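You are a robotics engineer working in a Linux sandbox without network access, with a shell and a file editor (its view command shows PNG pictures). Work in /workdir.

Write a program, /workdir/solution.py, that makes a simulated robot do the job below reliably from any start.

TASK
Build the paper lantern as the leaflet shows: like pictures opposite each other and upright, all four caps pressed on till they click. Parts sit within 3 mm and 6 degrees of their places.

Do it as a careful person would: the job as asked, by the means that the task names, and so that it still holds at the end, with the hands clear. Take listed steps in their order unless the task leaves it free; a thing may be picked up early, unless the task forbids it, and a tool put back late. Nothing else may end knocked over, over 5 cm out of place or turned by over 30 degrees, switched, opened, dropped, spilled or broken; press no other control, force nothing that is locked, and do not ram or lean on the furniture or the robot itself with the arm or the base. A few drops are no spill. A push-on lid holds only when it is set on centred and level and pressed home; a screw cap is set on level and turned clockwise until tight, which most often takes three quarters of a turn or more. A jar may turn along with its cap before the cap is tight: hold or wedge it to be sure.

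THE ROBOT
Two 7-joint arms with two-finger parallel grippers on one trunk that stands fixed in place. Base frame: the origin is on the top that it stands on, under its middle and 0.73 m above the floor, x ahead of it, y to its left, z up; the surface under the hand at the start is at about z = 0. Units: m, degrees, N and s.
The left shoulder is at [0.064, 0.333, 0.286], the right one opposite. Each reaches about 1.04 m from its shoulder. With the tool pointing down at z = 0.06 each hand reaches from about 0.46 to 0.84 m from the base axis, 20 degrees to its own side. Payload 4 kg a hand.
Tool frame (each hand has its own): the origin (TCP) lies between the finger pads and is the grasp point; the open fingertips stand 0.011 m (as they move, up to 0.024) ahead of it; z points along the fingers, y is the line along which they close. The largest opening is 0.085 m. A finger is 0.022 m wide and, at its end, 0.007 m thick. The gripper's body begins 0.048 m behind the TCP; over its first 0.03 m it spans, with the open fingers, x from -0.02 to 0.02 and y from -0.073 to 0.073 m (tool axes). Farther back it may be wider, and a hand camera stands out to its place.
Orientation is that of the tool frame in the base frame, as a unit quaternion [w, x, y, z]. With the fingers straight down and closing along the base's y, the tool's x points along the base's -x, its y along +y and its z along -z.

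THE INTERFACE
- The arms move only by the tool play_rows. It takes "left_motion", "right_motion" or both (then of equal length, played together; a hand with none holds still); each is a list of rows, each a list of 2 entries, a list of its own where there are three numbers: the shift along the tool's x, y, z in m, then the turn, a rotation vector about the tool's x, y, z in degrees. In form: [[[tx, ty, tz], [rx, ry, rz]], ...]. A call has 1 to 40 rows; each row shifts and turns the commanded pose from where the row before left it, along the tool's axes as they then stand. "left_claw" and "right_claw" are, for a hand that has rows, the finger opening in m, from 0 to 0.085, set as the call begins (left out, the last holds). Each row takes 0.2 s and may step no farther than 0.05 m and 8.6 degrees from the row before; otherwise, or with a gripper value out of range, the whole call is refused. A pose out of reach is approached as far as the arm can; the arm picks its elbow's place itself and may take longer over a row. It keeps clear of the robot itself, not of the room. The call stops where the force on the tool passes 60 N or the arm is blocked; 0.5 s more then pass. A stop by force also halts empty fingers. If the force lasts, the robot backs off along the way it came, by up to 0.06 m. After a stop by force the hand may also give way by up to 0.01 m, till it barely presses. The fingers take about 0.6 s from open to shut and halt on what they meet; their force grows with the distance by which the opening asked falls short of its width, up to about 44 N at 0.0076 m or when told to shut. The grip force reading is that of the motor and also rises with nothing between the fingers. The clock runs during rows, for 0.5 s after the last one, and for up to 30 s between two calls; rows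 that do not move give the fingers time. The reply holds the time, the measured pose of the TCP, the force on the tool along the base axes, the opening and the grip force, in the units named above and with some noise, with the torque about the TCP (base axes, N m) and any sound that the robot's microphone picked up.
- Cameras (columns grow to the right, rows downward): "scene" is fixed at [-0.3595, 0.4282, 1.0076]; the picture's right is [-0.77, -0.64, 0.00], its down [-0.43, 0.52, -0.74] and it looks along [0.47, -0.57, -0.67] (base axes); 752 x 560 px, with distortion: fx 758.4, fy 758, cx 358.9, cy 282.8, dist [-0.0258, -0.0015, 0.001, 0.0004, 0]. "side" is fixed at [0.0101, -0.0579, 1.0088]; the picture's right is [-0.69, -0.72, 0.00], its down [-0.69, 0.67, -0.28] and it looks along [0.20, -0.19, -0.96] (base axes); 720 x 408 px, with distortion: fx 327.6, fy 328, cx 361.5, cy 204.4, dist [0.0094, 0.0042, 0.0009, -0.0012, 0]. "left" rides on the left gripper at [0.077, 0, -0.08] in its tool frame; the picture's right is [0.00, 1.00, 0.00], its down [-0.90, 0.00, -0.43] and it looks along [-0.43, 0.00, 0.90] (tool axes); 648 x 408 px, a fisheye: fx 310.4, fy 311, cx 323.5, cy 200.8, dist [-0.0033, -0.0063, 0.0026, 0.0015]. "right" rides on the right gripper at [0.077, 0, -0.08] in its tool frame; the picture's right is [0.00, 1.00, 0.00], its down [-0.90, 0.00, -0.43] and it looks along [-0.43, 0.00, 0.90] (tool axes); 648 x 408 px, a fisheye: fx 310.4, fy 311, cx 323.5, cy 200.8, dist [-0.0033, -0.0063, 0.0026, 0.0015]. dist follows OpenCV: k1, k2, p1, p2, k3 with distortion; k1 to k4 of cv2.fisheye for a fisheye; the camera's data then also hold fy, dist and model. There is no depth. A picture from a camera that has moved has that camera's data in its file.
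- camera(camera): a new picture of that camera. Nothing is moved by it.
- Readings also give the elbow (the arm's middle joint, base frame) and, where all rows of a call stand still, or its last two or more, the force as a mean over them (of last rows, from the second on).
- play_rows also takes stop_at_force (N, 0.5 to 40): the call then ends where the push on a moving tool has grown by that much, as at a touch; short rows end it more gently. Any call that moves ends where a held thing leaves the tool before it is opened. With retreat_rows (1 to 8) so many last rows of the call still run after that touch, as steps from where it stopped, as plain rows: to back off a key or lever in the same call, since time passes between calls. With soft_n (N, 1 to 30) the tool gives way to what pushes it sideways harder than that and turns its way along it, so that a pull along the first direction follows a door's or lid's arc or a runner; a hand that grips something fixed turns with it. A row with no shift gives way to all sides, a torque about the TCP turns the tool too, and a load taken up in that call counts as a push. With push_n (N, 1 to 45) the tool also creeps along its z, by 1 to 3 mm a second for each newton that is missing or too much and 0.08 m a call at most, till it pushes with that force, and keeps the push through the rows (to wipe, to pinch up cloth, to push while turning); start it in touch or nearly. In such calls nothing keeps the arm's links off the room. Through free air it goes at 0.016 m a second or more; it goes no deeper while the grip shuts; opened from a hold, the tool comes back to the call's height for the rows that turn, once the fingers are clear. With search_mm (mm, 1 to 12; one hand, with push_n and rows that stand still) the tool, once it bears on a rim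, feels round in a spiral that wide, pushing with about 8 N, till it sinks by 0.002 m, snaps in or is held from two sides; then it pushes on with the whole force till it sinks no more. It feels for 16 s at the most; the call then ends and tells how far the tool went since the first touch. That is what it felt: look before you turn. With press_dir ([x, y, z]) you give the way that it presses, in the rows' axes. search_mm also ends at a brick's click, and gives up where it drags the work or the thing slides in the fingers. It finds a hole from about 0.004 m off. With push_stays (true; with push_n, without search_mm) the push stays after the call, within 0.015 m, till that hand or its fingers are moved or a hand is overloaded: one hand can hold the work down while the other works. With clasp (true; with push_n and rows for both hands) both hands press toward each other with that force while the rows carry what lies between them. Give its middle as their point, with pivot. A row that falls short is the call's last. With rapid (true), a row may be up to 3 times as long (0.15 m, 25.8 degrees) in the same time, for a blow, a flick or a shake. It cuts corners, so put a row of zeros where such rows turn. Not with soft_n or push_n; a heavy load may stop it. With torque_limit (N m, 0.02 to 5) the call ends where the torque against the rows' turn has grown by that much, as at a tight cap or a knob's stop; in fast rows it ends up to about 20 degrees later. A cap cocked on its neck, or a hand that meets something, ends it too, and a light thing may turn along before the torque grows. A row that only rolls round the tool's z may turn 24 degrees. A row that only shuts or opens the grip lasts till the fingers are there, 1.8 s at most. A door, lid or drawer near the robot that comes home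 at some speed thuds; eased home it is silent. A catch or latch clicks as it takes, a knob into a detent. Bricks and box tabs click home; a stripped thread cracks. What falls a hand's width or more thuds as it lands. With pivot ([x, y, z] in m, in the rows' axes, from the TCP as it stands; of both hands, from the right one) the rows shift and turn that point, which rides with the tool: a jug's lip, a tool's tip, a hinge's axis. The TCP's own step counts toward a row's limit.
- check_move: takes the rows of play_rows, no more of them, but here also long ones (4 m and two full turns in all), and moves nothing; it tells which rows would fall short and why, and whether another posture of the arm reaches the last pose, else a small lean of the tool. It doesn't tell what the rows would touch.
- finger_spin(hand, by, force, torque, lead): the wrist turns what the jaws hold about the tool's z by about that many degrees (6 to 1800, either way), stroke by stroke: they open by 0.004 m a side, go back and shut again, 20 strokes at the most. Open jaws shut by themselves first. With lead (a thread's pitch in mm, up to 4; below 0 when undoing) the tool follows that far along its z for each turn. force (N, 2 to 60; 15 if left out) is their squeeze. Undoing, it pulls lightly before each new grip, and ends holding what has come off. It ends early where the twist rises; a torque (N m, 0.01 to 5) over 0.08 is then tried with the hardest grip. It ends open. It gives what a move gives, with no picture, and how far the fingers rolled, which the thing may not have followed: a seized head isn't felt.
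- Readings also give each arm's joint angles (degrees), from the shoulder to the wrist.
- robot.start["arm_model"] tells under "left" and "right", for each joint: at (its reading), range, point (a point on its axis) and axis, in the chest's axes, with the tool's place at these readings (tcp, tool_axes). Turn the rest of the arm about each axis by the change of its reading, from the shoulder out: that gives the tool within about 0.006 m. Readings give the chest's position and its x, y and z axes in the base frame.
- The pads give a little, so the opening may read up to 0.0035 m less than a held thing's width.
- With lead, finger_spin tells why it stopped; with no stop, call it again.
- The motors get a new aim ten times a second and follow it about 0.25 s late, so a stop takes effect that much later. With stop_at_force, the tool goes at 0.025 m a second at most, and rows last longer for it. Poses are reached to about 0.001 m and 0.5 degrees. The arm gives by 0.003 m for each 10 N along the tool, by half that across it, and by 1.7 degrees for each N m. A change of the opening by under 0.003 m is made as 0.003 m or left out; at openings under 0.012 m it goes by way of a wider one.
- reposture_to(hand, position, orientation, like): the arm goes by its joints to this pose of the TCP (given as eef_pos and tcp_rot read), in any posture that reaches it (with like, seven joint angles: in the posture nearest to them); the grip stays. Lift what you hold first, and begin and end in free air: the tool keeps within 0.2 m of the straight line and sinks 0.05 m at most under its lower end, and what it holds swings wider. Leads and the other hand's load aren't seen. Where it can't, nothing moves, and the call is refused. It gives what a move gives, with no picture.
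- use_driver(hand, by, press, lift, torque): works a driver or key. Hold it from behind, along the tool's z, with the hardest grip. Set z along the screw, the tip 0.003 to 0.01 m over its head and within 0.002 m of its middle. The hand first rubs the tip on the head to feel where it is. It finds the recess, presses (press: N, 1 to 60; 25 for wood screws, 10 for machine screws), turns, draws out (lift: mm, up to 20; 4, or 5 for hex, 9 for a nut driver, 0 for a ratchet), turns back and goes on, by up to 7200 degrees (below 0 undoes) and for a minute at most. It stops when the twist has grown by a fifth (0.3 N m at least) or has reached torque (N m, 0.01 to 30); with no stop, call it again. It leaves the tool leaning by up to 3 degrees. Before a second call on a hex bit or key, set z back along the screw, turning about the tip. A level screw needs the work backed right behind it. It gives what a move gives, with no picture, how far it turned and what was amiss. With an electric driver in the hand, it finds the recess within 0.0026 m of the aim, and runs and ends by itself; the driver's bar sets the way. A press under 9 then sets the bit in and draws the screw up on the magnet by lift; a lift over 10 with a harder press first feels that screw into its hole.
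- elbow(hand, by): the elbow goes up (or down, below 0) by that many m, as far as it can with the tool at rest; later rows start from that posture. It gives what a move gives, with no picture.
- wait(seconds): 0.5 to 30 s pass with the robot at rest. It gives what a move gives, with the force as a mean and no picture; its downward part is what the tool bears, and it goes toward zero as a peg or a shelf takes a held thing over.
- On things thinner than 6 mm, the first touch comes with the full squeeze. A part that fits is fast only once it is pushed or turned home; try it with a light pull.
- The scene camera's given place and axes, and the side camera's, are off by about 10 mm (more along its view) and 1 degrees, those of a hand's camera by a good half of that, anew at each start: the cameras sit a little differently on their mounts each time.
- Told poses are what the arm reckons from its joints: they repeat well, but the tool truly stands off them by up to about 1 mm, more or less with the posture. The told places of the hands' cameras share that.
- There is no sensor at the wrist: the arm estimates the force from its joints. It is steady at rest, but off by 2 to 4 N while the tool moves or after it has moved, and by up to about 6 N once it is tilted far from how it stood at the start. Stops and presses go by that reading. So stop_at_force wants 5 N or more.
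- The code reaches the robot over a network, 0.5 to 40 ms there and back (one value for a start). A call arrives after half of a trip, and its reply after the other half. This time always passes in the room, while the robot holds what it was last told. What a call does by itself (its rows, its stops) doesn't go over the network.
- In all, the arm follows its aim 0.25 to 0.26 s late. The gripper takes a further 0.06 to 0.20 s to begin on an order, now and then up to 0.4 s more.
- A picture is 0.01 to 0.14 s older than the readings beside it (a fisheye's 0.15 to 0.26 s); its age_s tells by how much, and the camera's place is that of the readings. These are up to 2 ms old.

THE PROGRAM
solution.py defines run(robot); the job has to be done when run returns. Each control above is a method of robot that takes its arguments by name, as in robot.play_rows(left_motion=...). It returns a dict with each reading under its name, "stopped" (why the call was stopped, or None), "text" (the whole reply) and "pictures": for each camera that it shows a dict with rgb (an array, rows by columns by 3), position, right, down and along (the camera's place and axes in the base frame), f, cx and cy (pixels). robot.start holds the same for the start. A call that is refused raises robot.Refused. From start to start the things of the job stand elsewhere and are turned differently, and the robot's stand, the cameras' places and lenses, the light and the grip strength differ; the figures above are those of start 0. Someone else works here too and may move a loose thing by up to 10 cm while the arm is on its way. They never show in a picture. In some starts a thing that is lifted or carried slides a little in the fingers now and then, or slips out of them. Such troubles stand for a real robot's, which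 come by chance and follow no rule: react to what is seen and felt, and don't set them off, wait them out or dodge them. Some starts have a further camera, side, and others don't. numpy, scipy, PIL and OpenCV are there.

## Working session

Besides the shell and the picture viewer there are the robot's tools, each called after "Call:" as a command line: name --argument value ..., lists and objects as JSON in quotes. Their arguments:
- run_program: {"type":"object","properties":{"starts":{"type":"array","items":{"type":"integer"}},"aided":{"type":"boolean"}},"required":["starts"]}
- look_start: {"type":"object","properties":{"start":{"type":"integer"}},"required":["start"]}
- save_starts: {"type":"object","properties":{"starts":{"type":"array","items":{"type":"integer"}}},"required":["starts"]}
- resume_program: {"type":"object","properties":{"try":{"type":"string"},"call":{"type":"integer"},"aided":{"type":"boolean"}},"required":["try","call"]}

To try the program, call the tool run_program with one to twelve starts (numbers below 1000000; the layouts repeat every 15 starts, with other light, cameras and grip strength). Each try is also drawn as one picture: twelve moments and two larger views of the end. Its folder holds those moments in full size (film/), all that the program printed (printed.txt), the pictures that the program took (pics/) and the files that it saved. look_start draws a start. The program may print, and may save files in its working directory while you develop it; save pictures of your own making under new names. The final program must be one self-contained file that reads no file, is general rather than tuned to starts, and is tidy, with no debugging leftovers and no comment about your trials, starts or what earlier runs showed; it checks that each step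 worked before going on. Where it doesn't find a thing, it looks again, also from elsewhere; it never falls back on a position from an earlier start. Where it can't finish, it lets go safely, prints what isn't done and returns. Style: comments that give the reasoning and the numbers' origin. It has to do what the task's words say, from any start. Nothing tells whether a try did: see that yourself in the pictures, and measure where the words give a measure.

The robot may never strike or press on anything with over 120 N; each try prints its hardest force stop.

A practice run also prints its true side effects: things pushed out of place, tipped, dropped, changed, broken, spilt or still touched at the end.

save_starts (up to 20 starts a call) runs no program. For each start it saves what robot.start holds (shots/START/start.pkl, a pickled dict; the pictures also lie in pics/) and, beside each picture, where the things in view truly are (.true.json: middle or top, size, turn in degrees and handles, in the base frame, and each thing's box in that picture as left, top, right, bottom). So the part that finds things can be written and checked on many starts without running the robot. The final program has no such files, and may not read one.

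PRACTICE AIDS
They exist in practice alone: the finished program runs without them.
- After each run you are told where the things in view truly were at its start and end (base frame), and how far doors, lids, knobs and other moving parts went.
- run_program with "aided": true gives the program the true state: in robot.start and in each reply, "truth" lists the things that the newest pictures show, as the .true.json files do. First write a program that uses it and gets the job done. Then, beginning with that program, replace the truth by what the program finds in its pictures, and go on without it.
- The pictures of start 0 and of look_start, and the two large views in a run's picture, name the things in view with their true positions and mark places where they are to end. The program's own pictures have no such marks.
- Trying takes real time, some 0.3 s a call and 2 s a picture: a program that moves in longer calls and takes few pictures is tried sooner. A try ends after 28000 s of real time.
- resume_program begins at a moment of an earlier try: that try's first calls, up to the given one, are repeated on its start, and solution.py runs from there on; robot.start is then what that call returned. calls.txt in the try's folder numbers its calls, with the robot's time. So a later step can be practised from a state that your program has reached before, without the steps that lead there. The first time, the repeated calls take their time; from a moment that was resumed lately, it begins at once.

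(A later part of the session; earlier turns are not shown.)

```bash
cd /workdir; ls; wc -l src/*.py; cat dev/build.sh; ls runs | tail -30
```

```text
dev
log.txt
pics
runs
shots
solution.py
src
start0
   287 src/10_things.py
   229 src/20_arms.py
   445 src/30_vision.py
   206 src/40_plans.py
   265 src/50_hands.py
   392 src/60_cell.py
   351 src/70_job.py
  2175 total
#!/bin/bash
# usage: build.sh [extra file appended]
cd /workdir; cat src/[0-9]*.py "$@" > solution.py; python -c "import ast;ast.parse(open('solution.py').read())"
021_start39
021_start41
021_start42
021_start44
022_start45
022_start46
022_start47
022_start48
022_start49
022_start50
022_start51
022_start52
023_start32
023_start37
023_start45
023_start46
023_start48
023_start50
023_start51
023_start52
024_start3
025_start3
026_start60
026_start61
026_start62
026_start63
026_start64
026_start65
026_start66
026_start67
```

```bash
cd /workdir; cat src/10_things.py src/20_arms.py
```

```text
"""Builds the paper lantern: candle, four posts, toadstool panels, fir panels, crown, four caps.

The program keeps a model of the table: every thing is a few convex solids with a colour and a
pose. The hand cameras fill that model in, and correct it just before each grip and each fit.
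Grips and paths are chosen by trying candidates against the model, every fit is made with a
guarded move, and every part is looked at again before the next one is fetched.

Units are m, degrees and N. A pose is a 4 x 4 matrix in the robot's base frame.
"""
import heapq
import itertools

import cv2
import numpy as np
from scipy.optimize import linear_sum_assignment
from scipy.spatial import ConvexHull
from scipy.spatial.transform import Rotation


class Trouble(Exception):
    """A step did not work; the text says what was seen or felt."""


class OutOfReach(Trouble):
    """A move was not begun, as no path was found or the arm could not follow it."""


class Stuck(Exception):
    """The job cannot be finished; the text says why."""


# ------------------------------------------------------------------------------------------ poses

def shift(x=0.0, y=0.0, z=0.0):
    pose = np.eye(4)
    pose[:3, 3] = x, y, z
    return pose


def turn(axis, degrees):
    """Rotation about 'x', 'y' or 'z'; an array of angles gives a stack of poses."""
    angle = np.radians(degrees)
    pose = np.tile(np.eye(4), np.shape(angle) + (1, 1))
    i, j = {'x': (1, 2), 'y': (2, 0), 'z': (0, 1)}[axis]
    pose[..., i, i] = pose[..., j, j] = np.cos(angle)
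    pose[..., j, i] = np.sin(angle)
    pose[..., i, j] = -np.sin(angle)
    return pose


def nudge(step):
    """Pose from a shift and a rotation vector in radians."""
    pose = shift(*step[:3])
    pose[:3, :3] = Rotation.from_rotvec(step[3:6]).as_matrix()
    return pose


def step_between(start, end):
    """Shift and rotation vector (radians), in the axes of start, that lead to end."""
    pose = inverse(start) @ end
    return np.r_[pose[:3, 3], Rotation.from_matrix(pose[:3, :3]).as_rotvec()]


def on_table(x, y, yaw=0.0, z=0.0):
    return shift(x, y, z) @ turn('z', yaw)


def inverse(pose):
    return np.linalg.inv(pose)


def carry(pose, points):
    """Points of a frame, expressed in that frame's parent."""
    return np.asarray(points) @ np.swapaxes(pose[..., :3, :3], -1, -2) + pose[..., None, :3, 3]


def place_of(pose):
    return pose[..., :3, 3]


def yaw_of(pose):
    return np.degrees(np.arctan2(pose[..., 1, 0], pose[..., 0, 0]))


def lean_of(tool):
    """Degrees between the fingers and straight down."""
    return np.degrees(np.arccos(np.clip(-tool[..., 2, 2], -1, 1)))


def apart(first, second):
    """Distance and angle between two poses."""
    step = step_between(first, second)
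    return length(step[:3]), np.degrees(length(step[3:]))


def near(first, second, distance, angle):
    return np.less(apart(first, second), (distance, angle)).all()


def wrap(degrees, period=360.0):
    return (degrees + period / 2) % period - period / 2


def length(vectors):
    return np.linalg.norm(vectors, axis=-1)


def unit(vectors):
    return vectors / (length(vectors)[..., None] + 1e-12)


def flattened(turned):
    """A rotation matrix, turned the least so that one of its axes stands upright."""
    axis = turned[:, np.abs(turned[2]).argmax()]
    axis = axis * np.sign(axis[2])
    return Rotation.from_rotvec(unit(np.cross(axis, (0, 0, 1))) * np.arccos(min(1, axis[2]))).as_matrix() @ turned


DOWN = np.diag([-1.0, 1.0, -1.0, 1.0])      # fingers down, closing along y
QUARTERS = (0, 90, 180, 270)


# ----------------------------------------------------------------------------------------- things

class Solid:
    """A convex piece of a thing: corners and faces for the cameras, a bounding box for paths."""

    def __init__(self, points, colour, frame=np.eye(4), round_=False, mark=False):
        low, high = points.min(0), points.max(0)
        self.frame, self.half = frame @ shift(*(low + high) / 2), (high - low) / 2
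        self.points = carry(frame, points)
        self.faces = np.unique(ConvexHull(self.points).equations.round(7), axis=0)
        self.colour, self.round = colour, round_
        self.mark = mark        # a mark is the mouth of a hole: seen, but in nobody's way

    def holds(self, points):
        return (points @ self.faces[:, :3].T + self.faces[:, 3] < 0).all(-1)


def block(size, at, colour, frame=np.eye(4), mark=False):
    """A box that stands on the point at."""
    corners = np.array(list(itertools.product((-0.5, 0.5), (-0.5, 0.5), (0, 1)))) * size
    return Solid(corners, colour, frame @ shift(*at), mark=mark)


def lathe(profile, at, colour, mark=False):
    """A round solid from (radius, height) pairs."""
    angles = np.radians(np.arange(0, 360, 15))
    rings = [np.c_[r * np.cos(angles), r * np.sin(angles), np.full(len(angles), z)] for r, z in profile]
    return Solid(np.vstack(rings), colour, shift(*at), round_=True, mark=mark)


# The kit's sizes were measured in close pictures and by touch. A thing's origin is the middle of
# its foot, z is up as it stands in the lantern.
CORNER = 0.058          # sockets, posts, panels and crown holes lie this far from the middle
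BASE_TOP = 0.026
TENON = 0.014           # a post's square foot, which sinks into the socket
SHOULDER = 0.145        # of a post, over its foot; the pin stands on it
PIN = 0.024
PANEL_HEIGHT = 0.130
CROWN_THICK = 0.012
CAP_HEIGHT = 0.022
RECESS = 0.010          # the candle sinks this far into the base
CROWN_SEAT = BASE_TOP - TENON + SHOULDER
CORNERS = [(x * CORNER, y * CORNER) for x, y in ((-1, -1), (1, -1), (1, 1), (-1, 1))]
FILM = 0.0002           # thickness given to a mark

SHAPES = {
    'base': [block((0.156, 0.156, BASE_TOP), (0, 0, 0), 'brown')]
    + [block((0.0124, 0.0124, FILM), (x, y, BASE_TOP), 'hole', mark=True) for x, y in CORNERS],
    'candle': [lathe([(0.020, 0), (0.020, 0.050)], (0, 0, 0), 'white'),
               lathe([(0.003, 0), (0.005, 0.008), (0.001, 0.022)], (0, 0, 0.050), 'flame')],
    'post': [block((0.020, 0.020, SHOULDER - TENON), (0, 0, TENON), 'wood'),
             block((0.012, 0.012, TENON), (0, 0, 0), 'wood'),
             lathe([(0.004, 0), (0.004, 0.019), (0.002, PIN)], (0, 0, SHOULDER), 'wood')],
    'panel': [block((0.104, 0.0054, PANEL_HEIGHT), (0, 0, 0), 'wood')],
    'crown': [block((0.152, 0.030, CROWN_THICK), (0, 0.061, 0), 'brown', turn('z', a)) for a in QUARTERS]
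    + [lathe([(0.00475, 0), (0.00475, FILM)], (x, y, CROWN_THICK), 'hole', mark=True) for x, y in CORNERS],
    'cap': [lathe([(0.011, 0), (0.011, 0.013), (0.0095, 0.0175), (0.006, 0.0207), (0.001, CAP_HEIGHT)],
                  (0, 0, 0), 'brown'),
            lathe([(0.004, 0), (0.004, FILM)], (0, 0, -FILM / 4), 'hole', mark=True)],
    'post rack': [block((0.200, 0.052, 0.024), (0, 0, 0), 'orange')],
    'panel rack': [block((0.132, 0.180, 0.028), (0, 0, 0), 'orange')],
    'paper box': [block((0.215, 0.155, 0.025), (0, 0, 0), 'white')],
    'leaflet': [block((0.420, 0.004, 0.300), (0, 0, 0), 'white', shift(0, -0.0945, 0.004) @ turn('x', -30)),
                block((0.420, 0.193, 0.004), (0, 0, 0), 'white')]
    + [block((0.004, 0.100, 0.170), (x, 0.040, 0), 'white') for x in (-0.13, 0.13)],
}

# For each host and kind of part: where the parts stand in it, and how far they slide down into it.
# A post's grooves face its own +x and +y, and so its two neighbours in the lantern.
SEATS = {
    'post rack': {'post': ([shift(x, 0, 0.010) for x in (-0.075, -0.025, 0.025, 0.075)], TENON)},
    'panel rack': {'panel': ([shift(0, y, 0.006) for y in (-0.0675, -0.0225, 0.0225, 0.0675)], 0.022)},
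    'base': {
        'candle': ([shift(z=BASE_TOP - RECESS)], RECESS),
        'post': ([turn('z', a) @ shift(-CORNER, -CORNER, BASE_TOP - TENON) for a in QUARTERS], TENON),
        'panel': ([turn('z', a) @ shift(0, -CORNER, BASE_TOP) for a in QUARTERS], CROWN_SEAT - BASE_TOP),
        'crown': ([shift(z=CROWN_SEAT)], PIN),
        'cap': ([shift(x, y, CROWN_SEAT + CROWN_THICK) for x, y in CORNERS], PIN - CROWN_THICK),
    },
}
PERIODS = {'leaflet': 360, 'panel rack': 180, 'post rack': 180, 'base': 90, 'crown': 90, 'paper box': 180}


class Seat:
    """A place for a part: in the lantern, in a rack or, with no host, on the table."""

    def __init__(self, host, local, entry):
        self.host, self.local = host, local
        self.entry = entry      # how far the part slides down into it

    @property
    def pose(self):
        return self.local if self.host is None else self.host.pose @ self.local


class Thing:
    def __init__(self, kind, pose, seat=None, solids=None):
        self.kind, self.pose, self.seat, self.solids = kind, pose, seat, solids or SHAPES[kind]
        self.radius = max(length(solid.points).max() for solid in self.solids)
        self.picture = None     # of a panel: 'toadstool' or 'fir'
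        self.built_in = False   # seen to sit right in the lantern
        self.strayed = False    # has fallen or been moved, and may lie anyhow
        self.seats = {part: [Seat(self, place, entry) for place in places]
                      for part, (places, entry) in SEATS.get(kind, {}).items()}

    @property
    def host(self):
        return self.seat and self.seat.host

    @property
    def place(self):
        return place_of(self.pose)

    @property
    def middle(self):
        points = carry(self.pose, np.vstack([solid.points for solid in self.solids]))
        return (points.min(0) + points.max(0)) / 2

    @property
    def lowest(self):
        return min(carry(self.pose, solid.points)[:, 2].min() for solid in self.solids)

    def laid_flat(self, pose):
        """The pose nearest to this one in which it rests on the table."""
        corners = np.vstack([solid.points for solid in self.solids])
        middle, flat = (corners.min(0) + corners.max(0)) / 2, np.eye(4)
        flat[:3, :3] = flattened(pose[:3, :3])
        flat = shift(*carry(pose, [middle])[0]) @ flat @ shift(*-middle)
        return shift(z=-carry(flat, corners)[:, 2].min()) @ flat

    @property
    def tone(self):
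        """Things of one tone cannot be told from each other by colour."""
        return 'pale' if self.solids[0].colour in ('wood', 'white') else self.solids[0].colour

    @property
    def shades(self):
        """The colours that its pixels may have."""
        own = {solid.colour for solid in self.solids} | {'hole'}
        return tuple(sorted(own | {'white', 'toadstool', 'fir'} if self.kind == 'panel' else own))

    def core(self, count=80):
        """Points spread through its body, in its own frame."""
        corners = np.vstack([solid.points for solid in self.solids])
        points = np.random.default_rng(0).uniform(corners.min(0), corners.max(0), (4 * count, 3))
        return points[np.any([solid.holds(points) for solid in self.solids], 0)][:count]

    def skin(self, spacing=0.016):
        """Points on the edges of its solids' boxes, in its own frame, to test a path with."""
        points = []
        for solid in self.solids:
            if not solid.mark:
                axes = [np.linspace(-h, h, int(np.ceil(2 * h / spacing)) + 1) for h in solid.half]
                grid = np.array(list(itertools.product(*axes)))
                points.append(carry(solid.frame, grid[np.isclose(np.abs(grid), solid.half).sum(1) >= 2]))
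        return np.vstack(points)


def move_group(group, pose):
    """Moves things together, so that the first comes to a pose."""
    move = pose @ inverse(group[0].pose)
    for thing in group:
        thing.pose = move @ thing.pose


# ------------------------------------------------------------------------------ arms and free room

def fingertips(opening):
    """How far the fingertips stand ahead of the TCP: they swing on links 57 mm long."""
    return np.sqrt(0.05715 ** 2 - (opening / 2 - 0.0049) ** 2) - 0.032


def hand_balls(opening):
    """The hand and wrist as balls (x, y, z, radius) in the tool frame, drawn round their outline."""
    tip, gap, balls = fingertips(opening), opening / 2, []
    for side in (-1, 1):
        balls += [(x, side * (gap + 0.004), tip - 0.004, 0.004) for x in (-0.008, 0, 0.008)]
        balls += [(x, side * (gap + 0.007), tip - back, 0.007)
                  for x in (-0.005, 0.005) for back in (0.013, 0.024, 0.035)]
        balls += [(x, side * (gap + out), tip - 0.05, 0.011) for x in (-0.007, 0.007) for out in (0.009, 0.022)]
        balls += [(0, side * (0.039 + 0.55 * gap), tip - 0.072, 0.016),
                  (0, side * (0.052 + 0.2 * gap), -0.075, 0.016)]
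    balls += [(0, y, z, 0.021) for y in (-0.022, 0, 0.022) for z in (-0.069, -0.092)]       # palm
    balls += [(0, 0, z, 0.043) for z in (-0.128, -0.165, -0.2, -0.24, -0.28)]               # body and wrist
    balls += [(0.083, 0, -0.1, 0.022), (0.055, 0, -0.118, 0.012)]                           # camera
    balls += [(-0.043, 0, -0.104, 0.025)]                                                   # box opposite
    balls += [(0.058, y, -0.157, 0.022) for y in (-0.03, 0, 0.03)]                          # wrist module
    return np.array(balls)


def gap_to_rod(points, start, end, radius):
    """Distance of points (..., n, 3) from a rod with round ends (..., 3)."""
    start, along = start[..., None, :], (end - start)[..., None, :]
    share = np.clip(((points - start) * along).sum(-1) / (along ** 2).sum(-1), 0, 1)
    return length(points - start - share[..., None] * along) - radius


def gaps_to(things, points, radii, far=0.04, table=True):
    """Distance of balls from the things and the table; exact up to far."""
    flat, radii = points.reshape(-1, 3), np.broadcast_to(radii, points.shape[:-1]).ravel()
    low = np.flatnonzero(flat[:, 2] - radii < 0.3 + far)
    gaps = flat[:, 2] - radii if table else np.full(len(flat), far)
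    for thing in things:
        near = low[length(flat[low] - thing.place) < thing.radius + radii[low] + far]
        for solid in thing.solids if len(near) else ():
            if not solid.mark:
                local = np.abs(carry(inverse(thing.pose @ solid.frame), flat[near]))
                if solid.round:
                    local[:, 0], local[:, 1] = np.hypot(local[:, 0], local[:, 1]), -1
                out = local - solid.half
                gap = length(np.maximum(out, 0)) + np.minimum(out.max(1), 0) - radii[near]
                gaps[near] = np.minimum(gaps[near], gap)
    return gaps.reshape(points.shape[:-1])


class Arm:
    """Shoulder, elbow and wrist of one arm. Angles count about +z and +y of the upright arm."""

    THICK = 0.055       # radius that takes in the links and their joint housings

    def __init__(self, model, chest):
        points, axes = np.array(model['point']) + chest, np.array(model['axis'])
        self.shoulder = np.array([points[0, 0], points[0, 1], points[1, 2]])
        self.foot = self.shoulder * (1, 1, 0)
        links = np.diff([self.foot, points[1], points[3], points[5], np.array(model['tcp']) + chest], axis=0)
        self.upper, self.fore, self.hand = length(links[1:])
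        self.signs = np.ones(7)
        self.signs[::2] = np.sign((axes[::2] * links).sum(1))
        self.low, self.high = np.array(model['range']).T

    def chain(self, q):
        """Elbow, wrist and tool pose for rows of joint angles."""
        q = np.asarray(q, float).T
        elbow = shift(*self.shoulder) @ turn('z', q[0]) @ turn('y', q[1]) @ turn('z', q[2]) @ shift(z=self.upper)
        wrist = elbow @ turn('y', q[3]) @ turn('z', q[4]) @ shift(z=self.fore)
        tool = wrist @ turn('y', q[5]) @ turn('z', q[6] + 180) @ shift(z=self.hand)
        return place_of(elbow), place_of(wrist), tool

    def solve(self, tool):
        """Joint angles with the elbow straight up; out of reach, the elbow comes out stretched."""
        x, y, z = np.moveaxis(place_of(tool) - self.hand * tool[..., :3, 2] - self.shoulder, -1, 0)
        span = x * x + y * y + z * z - self.upper ** 2 - self.fore ** 2
        bend = np.arccos(np.clip(span / (2 * self.upper * self.fore), -1, 1))
        lean = (np.arctan2(np.hypot(x, y), z)
                - np.arctan2(self.fore * np.sin(bend), self.upper + self.fore * np.cos(bend)))
        swing = np.arctan2(y, x)
        m = turn('y', -np.degrees(lean + bend)) @ turn('z', -np.degrees(swing)) @ tool @ turn('z', 180)
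        return np.degrees(np.stack([swing, lean, 0 * lean, bend, np.arctan2(m[..., 1, 2], m[..., 0, 2]),
                                    np.arccos(np.clip(m[..., 2, 2], -1, 1)),
                                    np.arctan2(m[..., 2, 1], -m[..., 2, 0])], -1))

    def slack(self, q):
        """Degrees left to the nearest limit, after a reserve for the arm's own choice of elbow.

        A stretched elbow or wrist counts as a limit too: rows do not get through there.
        """
        low = np.maximum(self.low + (10, 5, 0, 0, 0, 0, 12), (-180, -180, -180, 15, -100, 15, -180))
        high = np.minimum(self.high - (10, 5, 0, 3, 0, 3, 12), (180, 180, 180, 180, 100, 180, 180))
        return np.minimum(q - low, high - q).min(-1)

    def balls(self, q, tool_balls):
        """Centres (..., n, 3) and radii of hand, wrist, forearm and upper arm, in that order."""
        elbow, wrist, tool = self.chain(q)
        links = [wrist + (elbow - wrist) * t for t in np.linspace(0, 1, 6)]
        links += [elbow + (self.shoulder - elbow) * t for t in np.linspace(0, 1, 9)[1:-1]]
        return (np.concatenate([carry(tool, tool_balls[:, :3]), np.stack(links, -2)], -2),
                np.r_[tool_balls[:, 3], np.full(len(links), self.THICK)])


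class Room:
    """What one arm has to keep clear of: the table, the things on it, the mast and both arms."""

    MAST = [(np.array([0, 0, 0.0]), np.array([0, 0, 0.05]), 0.055),           # clamp between the arms
            (np.array([0, 0, 0.08]), np.array([-0.22, 0, 1.0]), 0.03)]        # the mast leans back
    ROBOT_GAP = 0.01        # the arm's own guard wants more room than its outline takes

    def __init__(self, arm, things, other_arm, other_q):
        self.arm, self.things = arm, things
        elbow, wrist, tool = other_arm.chain(other_q)
        self.rods = self.MAST + [(other_arm.foot, other_arm.shoulder, Arm.THICK),
                                 (other_arm.shoulder, elbow, Arm.THICK), (elbow, wrist, Arm.THICK),
                                 (wrist, place_of(tool) - 0.05 * tool[:3, 2], 0.09)]

    def clearance(self, q, tool_balls):
        """Least distance of the arm from anything, for rows of joint angles.

        Parts far from the fingertips are known less well, so they are taken up to 8 mm larger.
        """
        arm, n = self.arm, len(tool_balls)
        points, radii = arm.balls(q.reshape(-1, 7), tool_balls)
        radii = radii + np.clip(0.25 * (radii - 0.008), 0, 0.008)
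        gap = gaps_to(self.things, points, radii).min(-1)
        for start, end, radius in self.rods:
            gap = np.minimum(gap, (gap_to_rod(points, start, end, radius + self.ROBOT_GAP) - radii).min(-1))
        own = gap_to_rod(points[:, :n], arm.foot, arm.shoulder, 0.048)
        own = np.minimum(own, gap_to_rod(points[:, :n], arm.shoulder, points[:, n + 5], Arm.THICK))
        return np.minimum(gap, (own - radii[:n]).min(-1)).reshape(q.shape[:-1])

    def allows(self, poses, tool_balls, margin):
        """For a stack of tool poses: whether each is within reach and clear by margin."""
        q = self.arm.solve(poses)
        good = self.arm.slack(q) > 0
        if good.any():
            good[good] = self.clearance(q[good], tool_balls) > margin
        return good

    def route(self, start, end, tool_balls, loaded, margin=0.015):
        """A free path between two sets of joint angles, as legs of tool poses, or None.

        Legs are straight in joint space, which keeps them within the limits and bends them round
        the arm's own foot. Where an end lies closer to something than margin, the margin grows
        from there along the way.
        """
        arm, ends = self.arm, np.array([start, end])
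        at_ends = np.minimum(self.clearance(ends, tool_balls), margin) - 0.001
        end_places = place_of(arm.chain(ends)[2])

        def free(q):
            away = length(place_of(arm.chain(q)[2])[:, None] - end_places) + 0.002 * np.abs(q[:, 6:] - ends[:, 6])
            return self.clearance(q, tool_balls) > np.minimum(margin, (at_ends + 0.15 * away).min(1))

        for stops in itertools.chain(self.low_ways(start, end, tool_balls) if loaded else (),
                                     self.detours(start, end), self.rambles(start, end, free)):
            legs = [self.leg(a, b) for a, b in zip(stops, stops[1:])]
            q = np.vstack(legs)
            if free(q[::4]).all() and free(q).all():
                return [arm.chain(leg)[2] for leg in legs]
        return None

    def moved(self, q, height, out=0):
        """The posture with the tool at another height, and farther from the shoulder by out."""
        tool = self.arm.chain(q)[2]
        outward = unit((place_of(tool) - self.arm.shoulder) * (1, 1, 0))
        via = self.arm.solve(shift(*(outward * out + (0, 0, height - tool[2, 3]))) @ tool)
        via[6] = q[6] + wrap(via[6] - q[6])
        return via

    def low_ways(self, start, end, tool_balls):
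        """A load that has to go up goes along first and rises last, so that it does not fall far if it falls."""
        low, high = self.arm.chain([start, end])[2][:, 2, 3]
        for share, lift in itertools.product((0.8, 0.65, 0.5, 0.35), (0.025, 0.05)) if high > low + 0.1 else ():
            vias = np.array([self.moved(start + share * (end - start), height) for height in (low + lift, high)])
            if (self.arm.slack(vias) > 0).all() and self.clearance(vias.mean(0), tool_balls) > 0.03:
                yield start, self.moved(start, low + lift), *vias, end

    def detours(self, start, end):
        """Plain paths as lists of stops: straight first, then lifted and bent outward more and more."""
        arm = self.arm

        def moved(q, height, out=0):
            return self.moved(q, max(height, arm.chain(q)[2][2, 3]), out)

        yield start, end
        for height in np.arange(min(arm.chain(q)[2][2, 3] for q in (start, end)), 0.56, 0.035):
            first, last = moved(start, height), moved(end, height)
            choices = [[first], [last], [first, last]]
            for out in (0, 0.08, -0.08, 0.16, -0.16):
                half = moved((start + end) / 2, height, out)
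                choices += [[half], [first, half, last]]
            yield from ([start, *vias, end] for vias in choices if all(arm.slack(via) > 0 for via in vias))

    def rambles(self, start, end, free):
        """A path for tight places: trees grow from both ends toward chance postures until they meet."""
        chance, weights = np.random.default_rng(0), np.array([1, 1, 0, 1, 0.5, 0.5, 0.2])
        trees = [[[start]], [[end]]]            # each branch lists its stops from the root on

        def grow(tree, aim):
            branch = min(tree, key=lambda stops: length((stops[-1] - aim) * weights))
            leg = self.leg(branch[-1], aim)
            reached = np.argmin(np.r_[free(leg[1:]), False])
            tree += [branch + [leg[n]] for n in {reached // 2, reached} if n]
            return branch + [leg[reached]], reached == len(leg) - 1

        for count in range(400):
            aim = start + (end - start) * chance.uniform() + chance.normal(0, 1, 7) * (20, 0, 0, 0, 10, 0, 25)
            aim[1], aim[3] = chance.uniform(-25, 55), 144 - abs(chance.normal(0, 40))
            aim[5] = 180 - aim[1] - aim[3] + chance.normal(10, 25)      # fingers roughly down
            if self.arm.slack(aim) > 0:
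                one = grow(trees[count % 2], aim)[0]
                other, met = grow(trees[1 - count % 2], one[-1])
                if met:
                    stops, short = (one + other[::-1] if count % 2 == 0 else other + one[::-1]), [0]
                    while short[-1] < len(stops) - 1:
                        short.append(next((n for n in range(len(stops) - 1, short[-1], -1)
                                           if free(self.leg(stops[short[-1]], stops[n])).all()), short[-1] + 1))
                    yield [stops[n] for n in short]

    def leg(self, start, end):
        """Joint angles from start to end, about 15 mm or 5 degrees of the tool apart."""
        tool = self.arm.chain(np.linspace(start, end, 5))[2]
        count = max(length(np.diff(place_of(tool), axis=0)).sum() / 0.015, np.abs(end - start).max() / 5)
        return np.linspace(start, end, int(count) + 2)
```

```bash
cd /workdir; cat src/30_vision.py
```

```text
# ----------------------------------------------------------------------------------------- seeing

# Every picture sets its own exposure and white balance, so colours are taken relative to the blue
# table in the same picture, as logarithms: lightness, warmth (red over blue) and greenness.
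# Each range is (starts, full, full, ends) and was read off pictures under many lights.
ANY = (-99, -98, 98, 99)
COLOURS = {
    'table': ((-1.6, -1.2, 0.3, 0.5), (-0.45, -0.3, 0.18, 0.32), (-0.12, -0.07, 0.07, 0.12)),
    'brown': ((-99, -98, -0.45, -0.25), (0.3, 0.48, 0.92, 1.06), (-0.25, -0.18, 0.0, 0.04)),
    'hole': ((-99, -98, -1.35, -1.0), ANY, ANY),
    'orange': ((-1.8, -1.4, 0.05, 0.25), (0.88, 1.04, 1.6, 1.9), (-0.16, -0.1, 0.03, 0.08)),
    'wood': ((-1.2, -0.7, 98, 99), (0.3, 0.45, 1.1, 1.3), (-0.045, -0.01, 0.16, 0.22)),
    'white': ((-0.35, 0.05, 98, 99), (0.18, 0.3, 0.62, 0.74), (-0.12, -0.07, 0.08, 0.13)),
    'toadstool': ((-2.5, -2.0, 0.1, 0.4), (0.9, 1.15, 98, 99), (-99, -98, -0.25, -0.13)),
    'flame': ((-1.5, -1.0, 98, 99), (0.7, 1.0, 98, 99), ANY),
    'fir': ((-2.8, -2.3, -0.1, 0.2), (-0.4, -0.2, 0.7, 0.9), (0.12, 0.22, 98, 99)),
}
COARSE = 4          # masks are worked out on every fourth pixel


def sample(image, pixels):
    """Values of an image at fractional pixels (rows, columns, 2). Masks are kept in bytes and read 0 to 1."""
    values = cv2.remap(image, pixels.astype(np.float32), None, cv2.INTER_LINEAR, borderMode=cv2.BORDER_CONSTANT)
    return values / np.float32(255) if image.dtype == np.uint8 else values


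class View:
    """One picture of a hand's fisheye camera.

    told is where the arm reckons the camera to be; the hand's mount error comes on top of that.
    robot_balls are the parts of the robot that may stand in the picture.
    """

    def __init__(self, picture, hand, robot_balls):
        self.hand, self.robot_balls, self.rgb = hand, robot_balls, picture['rgb']
        self.told = shift(*picture['position'])
        self.told[:3, :3] = Rotation.from_matrix(
            np.array([picture['right'], picture['down'], picture['along']]).T).as_matrix()
        self.focus = np.array([picture['f'], picture['fy']])
        self.centre = np.array([picture['cx'], picture['cy']])
        self.bend = np.r_[np.array(picture['dist'])[::-1], 1]
        rows, columns = self.rgb.shape[:2]
        self.grid = np.stack(np.meshgrid(np.arange(0, columns, COARSE), np.arange(0, rows, COARSE)), -1) + 1.5
        self.grid_local = np.float32(self.rays(self.grid).reshape(-1, 3) @ self.pose[:3, :3])
        self.clear = self.not_robot()
        smooth = cv2.GaussianBlur(self.rgb.astype(np.float32), (0, 0), 0.7) + 4      # 4 tames the grain in the dark
        blue = np.where(self.clear > 127, smooth[..., 2] - smooth[..., 0], 0)
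        table = blue > max(0.6 * np.percentile(blue, 98), 6)
        self.useful = table.mean() > 0.015
        self.image = smooth / (np.median(smooth[table], 0) if self.useful else np.float32((110, 136, 154)))
        self.masks = {}

    @property
    def pose(self):
        return self.told @ self.hand.mount

    @property
    def eye(self):
        return place_of(self.pose)

    def pixels(self, points):
        local = (points - self.eye) @ self.pose[:3, :3]
        side = np.hypot(local[..., 0], local[..., 1]) + 1e-12
        angle = np.minimum(np.arctan2(side, local[..., 2]), 1.5)
        return local[..., :2] * (angle * np.polyval(self.bend, angle ** 2) / side)[..., None] * self.focus + self.centre

    def rays(self, pixels):
        flat = (pixels - self.centre) / self.focus
        angle = bent = length(flat)
        for _ in range(4):
            angle = bent / np.polyval(self.bend, angle ** 2)
        local = np.concatenate([unit(flat) * np.sin(angle)[..., None], np.cos(angle)[..., None]], -1)
        return local @ self.pose[:3, :3].T

    @property
    def grid_rays(self):
        return self.grid_local @ np.float32(self.pose[:3, :3].T)

    def enlarge(self, coarse):
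        mask = cv2.resize(np.uint8(coarse.reshape(self.grid.shape[:2]) * 255), None, fx=COARSE, fy=COARSE)
        return mask[:len(self.rgb), :self.rgb.shape[1]]

    def not_robot(self):
        """Mask of where the picture shows the room: not the robot, and not the black rim round the lens."""
        toward = self.robot_balls[:, :3] - self.eye
        reach = (toward ** 2).sum(1) - (self.robot_balls[:, 3] + self.hand.doubt) ** 2
        hidden = (self.grid_rays @ np.float32(toward[reach > 0]).T > np.sqrt(reach[reach > 0])).any(-1)
        return self.enlarge(~hidden & (length(self.grid - self.centre).ravel() < 0.97 * self.centre[0]))

    def colour(self, name):
        """Mask of the pixels that have a colour, or one of a tuple of colours."""
        if isinstance(name, tuple) and name not in self.masks:
            self.masks[name] = np.max([self.colour(one) for one in name], 0)
        if name not in self.masks:
            red, green, blue = np.moveaxis(np.log(self.image), -1, 0)
            features = (red + green + blue) / 3, red - blue, green - (red + blue) / 2
            mask = np.prod([np.interp(f, span, (0, 1, 1, 0)) for f, span in zip(features, COLOURS[name])], 0)
            if name == 'brown':         # its shaded sides are too dark to show much hue
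                mask = np.maximum(mask, np.interp(features[0], (-1.6, -1.2), (1, 0))
                                  * np.interp(features[1], (0.2, 0.35), (0, 1)))
            self.masks[name] = np.uint8(mask * 255)
        return self.masks[name]

    def unexplained(self, things, table=None):
        """Mask of where the picture shows neither the robot nor one of these things, nor what is off the table."""
        shown = cast(self.eye, self.grid_rays, things)[1] < 0
        if table is not None:
            shown &= cast(self.eye, self.grid_rays, [table])[1] >= 0
        return np.minimum(self.clear, cv2.erode(self.enlarge(shown), np.ones((5, 5))))

    def sees(self, points, things):
        """Whether points on the surface of these things are in sight."""
        toward = points - self.eye
        free = cast(self.eye, unit(toward), things)[0] > length(toward) - 0.002
        return free & (sample(self.clear, self.pixels(points)[None])[0] > 0.9)


def pieces_of(things):
    return [(thing, solid) for thing in things for solid in thing.solids]


def cast(eye, rays, things):
    """For each ray: how far off the first solid is, and its number in pieces_of (-1 for none)."""
    depth, first = np.full(len(rays), np.inf), np.full(len(rays), -1)
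    for number, (thing, solid) in enumerate(pieces_of(things)):
        toward = place_of(thing.pose @ solid.frame) - eye
        reach = toward @ toward - solid.half @ solid.half
        near = np.flatnonzero(rays @ toward > (np.sqrt(reach) if reach > 0 else -np.inf))
        if len(near):
            normals = solid.faces[:, :3] @ thing.pose[:3, :3].T
            outside = normals @ (eye - thing.place) + solid.faces[:, 3]
            closing = rays[near] @ normals.T
            crossing = -outside / np.where(closing == 0, 1e-12, closing)
            enters = np.where(closing < 0, crossing, -np.inf).max(1)
            leaves = np.where(closing >= 0, crossing, np.inf).min(1)
            hit = (0 < enters) & (enters < np.minimum(leaves, depth[near]))
            depth[near[hit]], first[near[hit]] = enters[hit], number
    return depth, first


def outline(view, group, things, spacing=3.0):
    """Points on the outlines of a group of things where the picture should change colour.

    Gives the points, the outward normals in the picture and the colours within and without.
    """
    pieces, eye = pieces_of(things), view.eye
    points, normals, numbers = [], [], []
    for number, (thing, solid) in enumerate(pieces):
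        if thing not in group or solid.colour == 'flame':
            continue
        corners = carry(thing.pose, solid.points)
        ahead = unit(unit(corners - eye).mean(0))
        depth = (corners - eye) @ ahead
        if depth.min() < 0.005:
            continue
        across = unit(np.cross(ahead, view.pose[:3, 0]))
        flat = (corners - eye) @ np.array([np.cross(across, ahead), across]).T / depth[:, None]
        ring = corners[ConvexHull(flat, qhull_options='QJ').vertices]
        sides = np.roll(ring, -1, 0) - ring
        marks = np.r_[0, np.cumsum(length(view.pixels(ring + sides) - view.pixels(ring)) + 1e-9)]
        at = np.interp(np.arange(spacing / 2, marks[-1], spacing), marks, np.arange(len(marks)))
        side = at.astype(int)
        along = ring[side] + sides[side] * (at - side)[:, None]
        tangent = unit(view.pixels(along + 1e-4 * unit(sides[side])) - view.pixels(along))
        points.append(along)
        normals.append(np.c_[tangent[:, 1], -tangent[:, 0]])
        numbers.append(np.full(len(along), number))
    if not points:
        return np.zeros((0, 3)), np.zeros((0, 2)), np.zeros((2, 0), str)
    points, normals, numbers = np.vstack(points), np.vstack(normals), np.concatenate(numbers)
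    probes = view.pixels(points) + normals * np.array([-0.7, 1.0, 3.0])[:, None, None]
    depth, first = (a.reshape(3, -1) for a in cast(eye, view.rays(probes).reshape(-1, 3), things))
    colours = np.array([solid.colour for _, solid in pieces] + ['table'])
    distance = length(points - eye)
    shown = (first[0] == numbers) & (depth[1:] > distance - 0.004).all(0) & (sample(view.clear, probes) > 0.9).all(0)
    shown &= (colours[first[1:]] != colours[numbers]).all(0)
    return points[shown], normals[shown], colours[np.array([numbers, first[2]])[:, shown]]


def edges(view, points, normals, colours, reach):
    """Across each outline point: offsets in pixels, and how much each looks like the edge.

    An edge is a peak of the colour gradient at which the colour within gives way to the one without.
    """
    steps = np.arange(-reach - 3, reach + 3.1, 0.5)
    lines = view.pixels(points)[:, None] + steps[:, None] * normals[:, None]
    profile, (own, other) = sample(view.image, lines), np.zeros((2,) + lines.shape[:2])
    for masks, names in zip((own, other), colours):
        for name in np.unique(names):
            masks[names == name] = sample(view.colour(name), lines[names == name])
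    slope = length(np.roll(profile, -1, 1) - np.roll(profile, 1, 1))
    before, after = np.roll(slope, 1, 1), np.roll(slope, -1, 1)
    peak = (slope > before) & (slope >= after)
    offsets = steps + 0.25 * (before - after) / np.where(peak, before + after - 2 * slope, -1)

    def within(mask):
        return np.maximum(np.roll(mask, 3, 1), np.roll(mask, 5, 1))

    change = within(own - other) - np.minimum(np.roll(own - other, -3, 1), np.roll(own - other, -5, 1))
    strength = peak * np.clip(change, 0, 1) * (0.35 + 0.65 * within(own)) * slope / (slope + 0.05)
    return offsets[:, 6:-6], (strength * (sample(view.clear, lines) > 0.9))[:, 6:-6]


def filling(views, group, things):
    """Of the pixels in which a group of things should show, the share that has their colours, and their number."""
    owners, right, total = np.array([thing for thing, _ in pieces_of(things)]), 0.0, 0.0
    for view in views:
        near = np.flatnonzero(cast(view.eye, view.grid_rays, group)[1] >= 0)
        shown = owners[cast(view.eye, view.grid_rays[near], things)[1]]
        for thing in set(group) & set(shown):
            pixels = view.grid.reshape(1, -1, 2)[:, near[shown == thing]]
            clear = sample(view.clear, pixels)
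            right, total = right + (clear * sample(view.colour(thing.shades), pixels)).sum(), total + clear.sum()
    return right / max(total, 1), total * COARSE ** 2


def sensitivity(view, points, normals, frame):
    """Pixels that each point moves along its normal per shift and turn (radians) of a frame."""
    here = view.pixels(points)
    push = np.stack([((view.pixels(points + 1e-5 * axis) - here) * normals).sum(1) / 1e-5
                     for axis in frame[:3, :3].T], 1)
    return np.c_[push, np.cross(carry(inverse(frame), points), push)]


# How far things may be off, along and about the axes of a frame.
FLAT = (0.01, 0.01, 0, 0, 0, 6)         # on the table
FREE = (0.01, 0.01, 0.01, 8, 8, 8)      # lying on other things
STEADY = (0.002, 0.002, 0, 0, 0, 1)     # on the table, and seen before
MOUNT = (0.006, 0.006, 0.01, 1, 1, 1)   # a hand's camera, by the robot's description
BLUR = 0.5      # pixels by which an edge may seem to lie too far out or in
WORTH = 0.3     # of one outline point, against an error of one pixel: neighbours share their errors
FEW = 6         # so many outline points tell as much as no evidence
SPECK = 400     # so few pixels of a thing tell nothing about it


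class Guess:
    """Things that move together and may be off by spread; the frame's axes are the table's unless given.

    A fit leaves here how many points of their outline are in sight, and the share that met an edge.
    """

    def __init__(self, things, spread=FLAT, frame=None):
        self.things, self.spread = things, spread
        self.local = inverse(things[0].pose) @ (shift(*things[0].middle) if frame is None else frame)
        self.points, self.share = 0, 0.0

    @property
    def frame(self):
        return self.things[0].pose @ self.local


def fit(views, guesses, things, reach=8, hands=()):
    """Moves the guessed things until their outlines lie on the edges in the pictures.

    Edges are sought within reach pixels. The mounts of the cameras of hands are fitted too, and so
    is the width that blur adds to each outline, which would else pass for nearness.
    Gives the first guess back.
    """
    spreads = np.array([guess.spread for guess in guesses] + [MOUNT] * len(hands), float)
    spreads = np.c_[spreads[:, :3], np.radians(spreads[:, 3:]), np.full(len(spreads), BLUR)]
    total = np.zeros(spreads.shape)
    for reach in (reach, max(3, reach // 2), 3):
        found = []
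        for view, (number, guess) in itertools.product(views, enumerate(guesses)):
            points, normals, colours = outline(view, guess.things, things)
            if len(points):
                moves = np.zeros((len(points),) + spreads.shape)
                moves[:, number, :6], moves[:, number, 6] = sensitivity(view, points, normals, guess.frame), 1
                if view.hand in hands:
                    moves[:, len(guesses) + hands.index(view.hand), :6] = -sensitivity(view, points, normals, view.pose)
                found.append(((moves * spreads).reshape(len(points), -1), *edges(view, points, normals, colours, reach),
                              np.full(len(points), number)))
        if not found:
            return guesses[0]
        moves, offsets, strength, numbers = (np.concatenate(column) for column in zip(*found))
        step, each = np.zeros(spreads.size), np.arange(len(moves))
        for width in np.repeat(np.geomspace(reach / 1.5, 0.7, 6), 2):
            weights = strength / (1 + ((offsets - (moves @ step)[:, None]) / width) ** 2) ** 2
            best = weights.argmax(1)
            weight = weights[each, best] * WORTH
            step = np.linalg.solve(moves.T @ (moves * weight[:, None]) + np.eye(len(step)),
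                                   moves.T @ (weight * offsets[each, best]) - total.ravel())
        total[:, :6] += step.reshape(spreads.shape)[:, :6]
        changes = step.reshape(spreads.shape) * spreads
        for guess, change in zip(guesses, changes):
            move_group(guess.things, guess.frame @ nudge(change) @ inverse(guess.local))
        for hand, change in zip(hands, changes[len(guesses):]):
            hand.mount = hand.mount @ nudge(change)
    met = ((strength > 0.2) & (np.abs(offsets - (moves @ step)[:, None]) < 1.3)).any(1)
    for number, guess in enumerate(guesses):
        guess.points = (numbers == number).sum()
        guess.share = met[numbers == number].sum() / max(1, guess.points)
    return guesses[0]


def agreement(views, guess, things):
    """How well a fitted guess agrees with the pictures, from 0 to 1.

    A thing in its true place reaches 0.55 or more. Where little of its outline stands out, its
    colour has to speak alone.
    """
    share = (guess.share * guess.points + 0.8 * FEW) / (guess.points + FEW)
    return share * filling(views, guess.things, things)[0]


def best_fit(views, group, things, ways, frame=None, bonus=0.1, enough=0.8):
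    """Fits a group in several ways, keeps the best and gives its agreement.

    A way is a start pose for the group's first thing, a spread and a reach. The first way is the
    likeliest: it is kept if it agrees well enough, or unless another agrees better by bonus.
    """
    results = []
    for start, spread, reach in ways:
        move_group(group, start)
        guess = fit(views, [Guess(group, spread, frame)], things, reach)
        results.append((agreement(views, guess, things), group[0].pose))
        if results[0][0] > enough:
            break
    score, pose = max(results, key=lambda result: result[0] + bonus * (result is results[0]))
    move_group(group, pose)
    return score


class Map:
    """Pictures laid onto level planes, to search for things whose place is not known."""

    def __init__(self, views, known, middle, radius, cell=0.004, table=None):
        self.views, self.cell, self.layers = [view for view in views if view.useful], cell, {}
        self.open = [view.unexplained(known, table) for view in self.views]
        steps = np.arange(-radius, radius + cell / 2, cell)
        self.places = np.stack(np.meshgrid(middle[0] + steps, middle[1] + steps), -1)

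    def layer(self, colour, height):
        """Share of the views that show this colour at each cell; near views count more."""
        if (colour, height) not in self.layers:
            points = np.dstack([self.places, np.full(self.places.shape[:2], height)])
            seen, total = (0.02 if colour == 'table' else 0.0), 0.025        # hidden cells are most likely table
            for view, mask in zip(self.views, self.open):
                pixels = view.pixels(points)
                weight = sample(mask, pixels) * (0.4 / length(points - view.eye)) ** 3
                seen, total = seen + weight * sample(view.colour(colour), pixels), total + weight
            self.layers[colour, height] = (np.zeros(points.shape[:2]) + seen / total).astype(np.float32)
        return self.layers[colour, height]

    def table(self):
        """The table as a thing: the smallest rectangle round the largest patch that was seen to have its colour."""
        _, patches, sizes, _ = cv2.connectedComponentsWithStats(np.uint8(self.layer(('table',), 0.0) > 0.7))
        patch = self.places[patches == 1 + sizes[1:, cv2.CC_STAT_AREA].argmax()]
        middle, size, yaw = cv2.minAreaRect(np.float32(patch))
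        return Thing('table', on_table(*middle, yaw), solids=[block((*size, FILM), (0, 0, -FILM), 'table')])

    def bare_spots(self):
        """Places with only table within 0.07 m, those nearest to the middle of the map first."""
        size = 2 * round(0.07 / self.cell) + 1
        spots = self.places[cv2.blur(self.layer('table', 0.0), (size, size)) > 0.7]
        return spots[np.argsort(length(spots - self.places.mean((0, 1))))]

    def candidates(self, group, count):
        """Best poses for a group of things that is modelled at the origin, with their scores.

        A cut through a solid has the solid's colour from every side, so cuts at a few heights
        make the pattern; a band of table round it tells a thing from a part of a larger one.
        """
        pieces = [(thing, solid) for thing, solid in pieces_of(group) if solid.colour != 'flame' and not solid.mark]
        corners = [carry(thing.pose, solid.points) for thing, solid in pieces]
        size = int(length(np.vstack(corners)[:, :2]).max() / self.cell) + 8
        fine = np.stack(np.meshgrid(*[(np.arange(-3 * size - 1, 3 * size + 2)) * self.cell / 3] * 2), -1)
        cuts = {}
        for colour in {solid.colour for _, solid in pieces}:
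            heights = np.concatenate([c[:, 2] for c, (_, solid) in zip(corners, pieces) if solid.colour == colour])
            for share in (0.3, 0.8) if np.ptp(heights) > 0.04 else (0.7,):
                height = round(heights.min() + share * np.ptp(heights), 3)
                points = np.dstack([fine, np.full(fine.shape[:2], height)])
                cuts[colour, height] = np.any([solid.holds(carry(inverse(thing.pose), points))
                                               for thing, solid in pieces if solid.colour == colour], 0)
        footprint = np.zeros(fine.shape[:2], np.uint8)
        for c in corners:
            if c[:, 2].min() < 0.005:
                cv2.fillConvexPoly(footprint, cv2.convexHull(np.int32(c[:, :2] * 3 / self.cell + 3 * size + 1.5)), 1)
        away = cv2.distanceTransform(1 - footprint, cv2.DIST_L2, 5) / 3
        cuts['table', 0.0] = (away > 1.5) & (away < 5)
        yaws = np.arange(0, PERIODS.get(group[0].kind, 1), np.degrees(1.5 / size))
        best, best_yaw = np.zeros(self.places.shape[:2]), np.zeros(self.places.shape[:2])
        for yaw in yaws:
            spin, score = cv2.getRotationMatrix2D((3 * size + 1,) * 2, -yaw, 1), 1
            for key, cut in cuts.items():
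                pattern = cv2.resize(cv2.warpAffine(np.float32(cut), spin, cut.shape), (2 * size + 1,) * 2,
                                     interpolation=cv2.INTER_AREA)
                match = cv2.matchTemplate(np.pad(self.layer(*key), size), pattern / pattern.sum(), cv2.TM_CCORR)
                score = score * np.maximum(match, 0) ** (2 if key[0] == 'table' else 1)
            best_yaw[score > best] = yaw
            best = np.maximum(best, score)
        found = []
        for _ in range(count):
            at = np.unravel_index(best.argmax(), best.shape)
            found.append((on_table(*self.places[at], best_yaw[at]), best[at] ** (1 / len(cuts))))
            best[length(self.places - self.places[at]) < max(0.018, 0.3 * size * self.cell)] = 0
        return found

    def landings(self, thing, things, top, count=3):
        """Likeliest poses of a thing that fell, on the table or on other things, below the height top.

        Chance poses are let down onto the model and scored by the colour that they take in, less
        that round them; the best are varied by less and less.
        """
        chance, core, cell = np.random.default_rng(0), thing.core(), self.cell
        hull = np.vstack([solid.points[::1 + 2 * solid.round] for solid in thing.solids] + [core])
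        halo = core[chance.integers(len(core), size=800)] + 0.02 * unit(chance.normal(size=(800, 3)))
        halo = halo[gaps_to([Thing(thing.kind, np.eye(4))], halo, 0, table=False) > 0.008][:len(core)]
        shades = tuple(shade for shade in thing.shades if shade != 'hole')
        volume = np.dstack([self.layer(shades, height) for height in np.arange(cell / 2, top, cell)])
        eye = np.r_[self.places.mean((0, 1)), 50.0]
        downward = unit(np.c_[self.places.reshape(-1, 2), np.zeros(volume[..., 0].size)] - eye)
        ground = np.maximum(0, eye[2] + cast(eye, downward, things)[0] * downward[:, 2]).reshape(volume.shape[:2])

        def cells(points):
            at = np.int32((points - np.r_[self.places[0, 0] - cell / 2, 0]) / cell)[..., (1, 0, 2)]
            return tuple(np.moveaxis(np.clip(at, 0, np.array(volume.shape) - 1), -1, 0))

        volume *= np.arange(cell / 2, top, cell) > ground[..., None]
        found = []
        for _ in range(count):
            weights = cv2.blur(volume.max(2), (3, 3)).clip(0).ravel().astype(float) ** 6 + 1e-12
            seeds = self.places.reshape(-1, 2)[chance.choice(weights.size, 3000, p=weights / weights.sum())]
            turns = Rotation.from_quat(chance.normal(size=(len(seeds), 4)))
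            turns = Rotation.from_matrix([flattened(m) if n % 3 else m for n, m in enumerate(turns.as_matrix())])
            places = seeds - turns.apply(core[chance.integers(len(core), size=len(seeds))] - core.mean(0))[:, :2]
            for spread in np.geomspace(1, 0.1, 7):
                points = (np.vstack([hull, halo]) - core.mean(0)) @ np.swapaxes(turns.as_matrix(), 1, 2)
                points[..., :2] += places[:, None]
                heights = (ground[cells(points)[:2]] - points[..., 2])[:, :len(hull)].max(1)
                points[..., 2] += heights[:, None]
                shown = volume[cells(points[:, len(hull) - len(core):])]
                scores = shown[:, :len(core)].mean(1) - 0.5 * shown[:, len(core):].mean(1)
                best = np.argsort(-scores)[:60]
                pose = shift(*places[best[0]], heights[best[0]]) @ nudge(np.r_[0, 0, 0, turns[best[0]].as_rotvec()])
                noise = chance.normal(size=(60, 30, 5)) * (np.arange(30) > 0)[:, None] * spread
                noise = noise.reshape(-1, 5) * (0.008, 0.008, 0.1, 0.1, 0.2)
                turns = Rotation.from_rotvec(noise[:, 2:]) * turns[best.repeat(30)]
                places = places[best.repeat(30)] + noise[:, :2]
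            found.append(pose @ shift(*-core.mean(0)))
            volume[length(self.places - pose[:2, 3]) < 0.6 * np.ptp(core, axis=0).max() + 0.01] = 0
        return found
```

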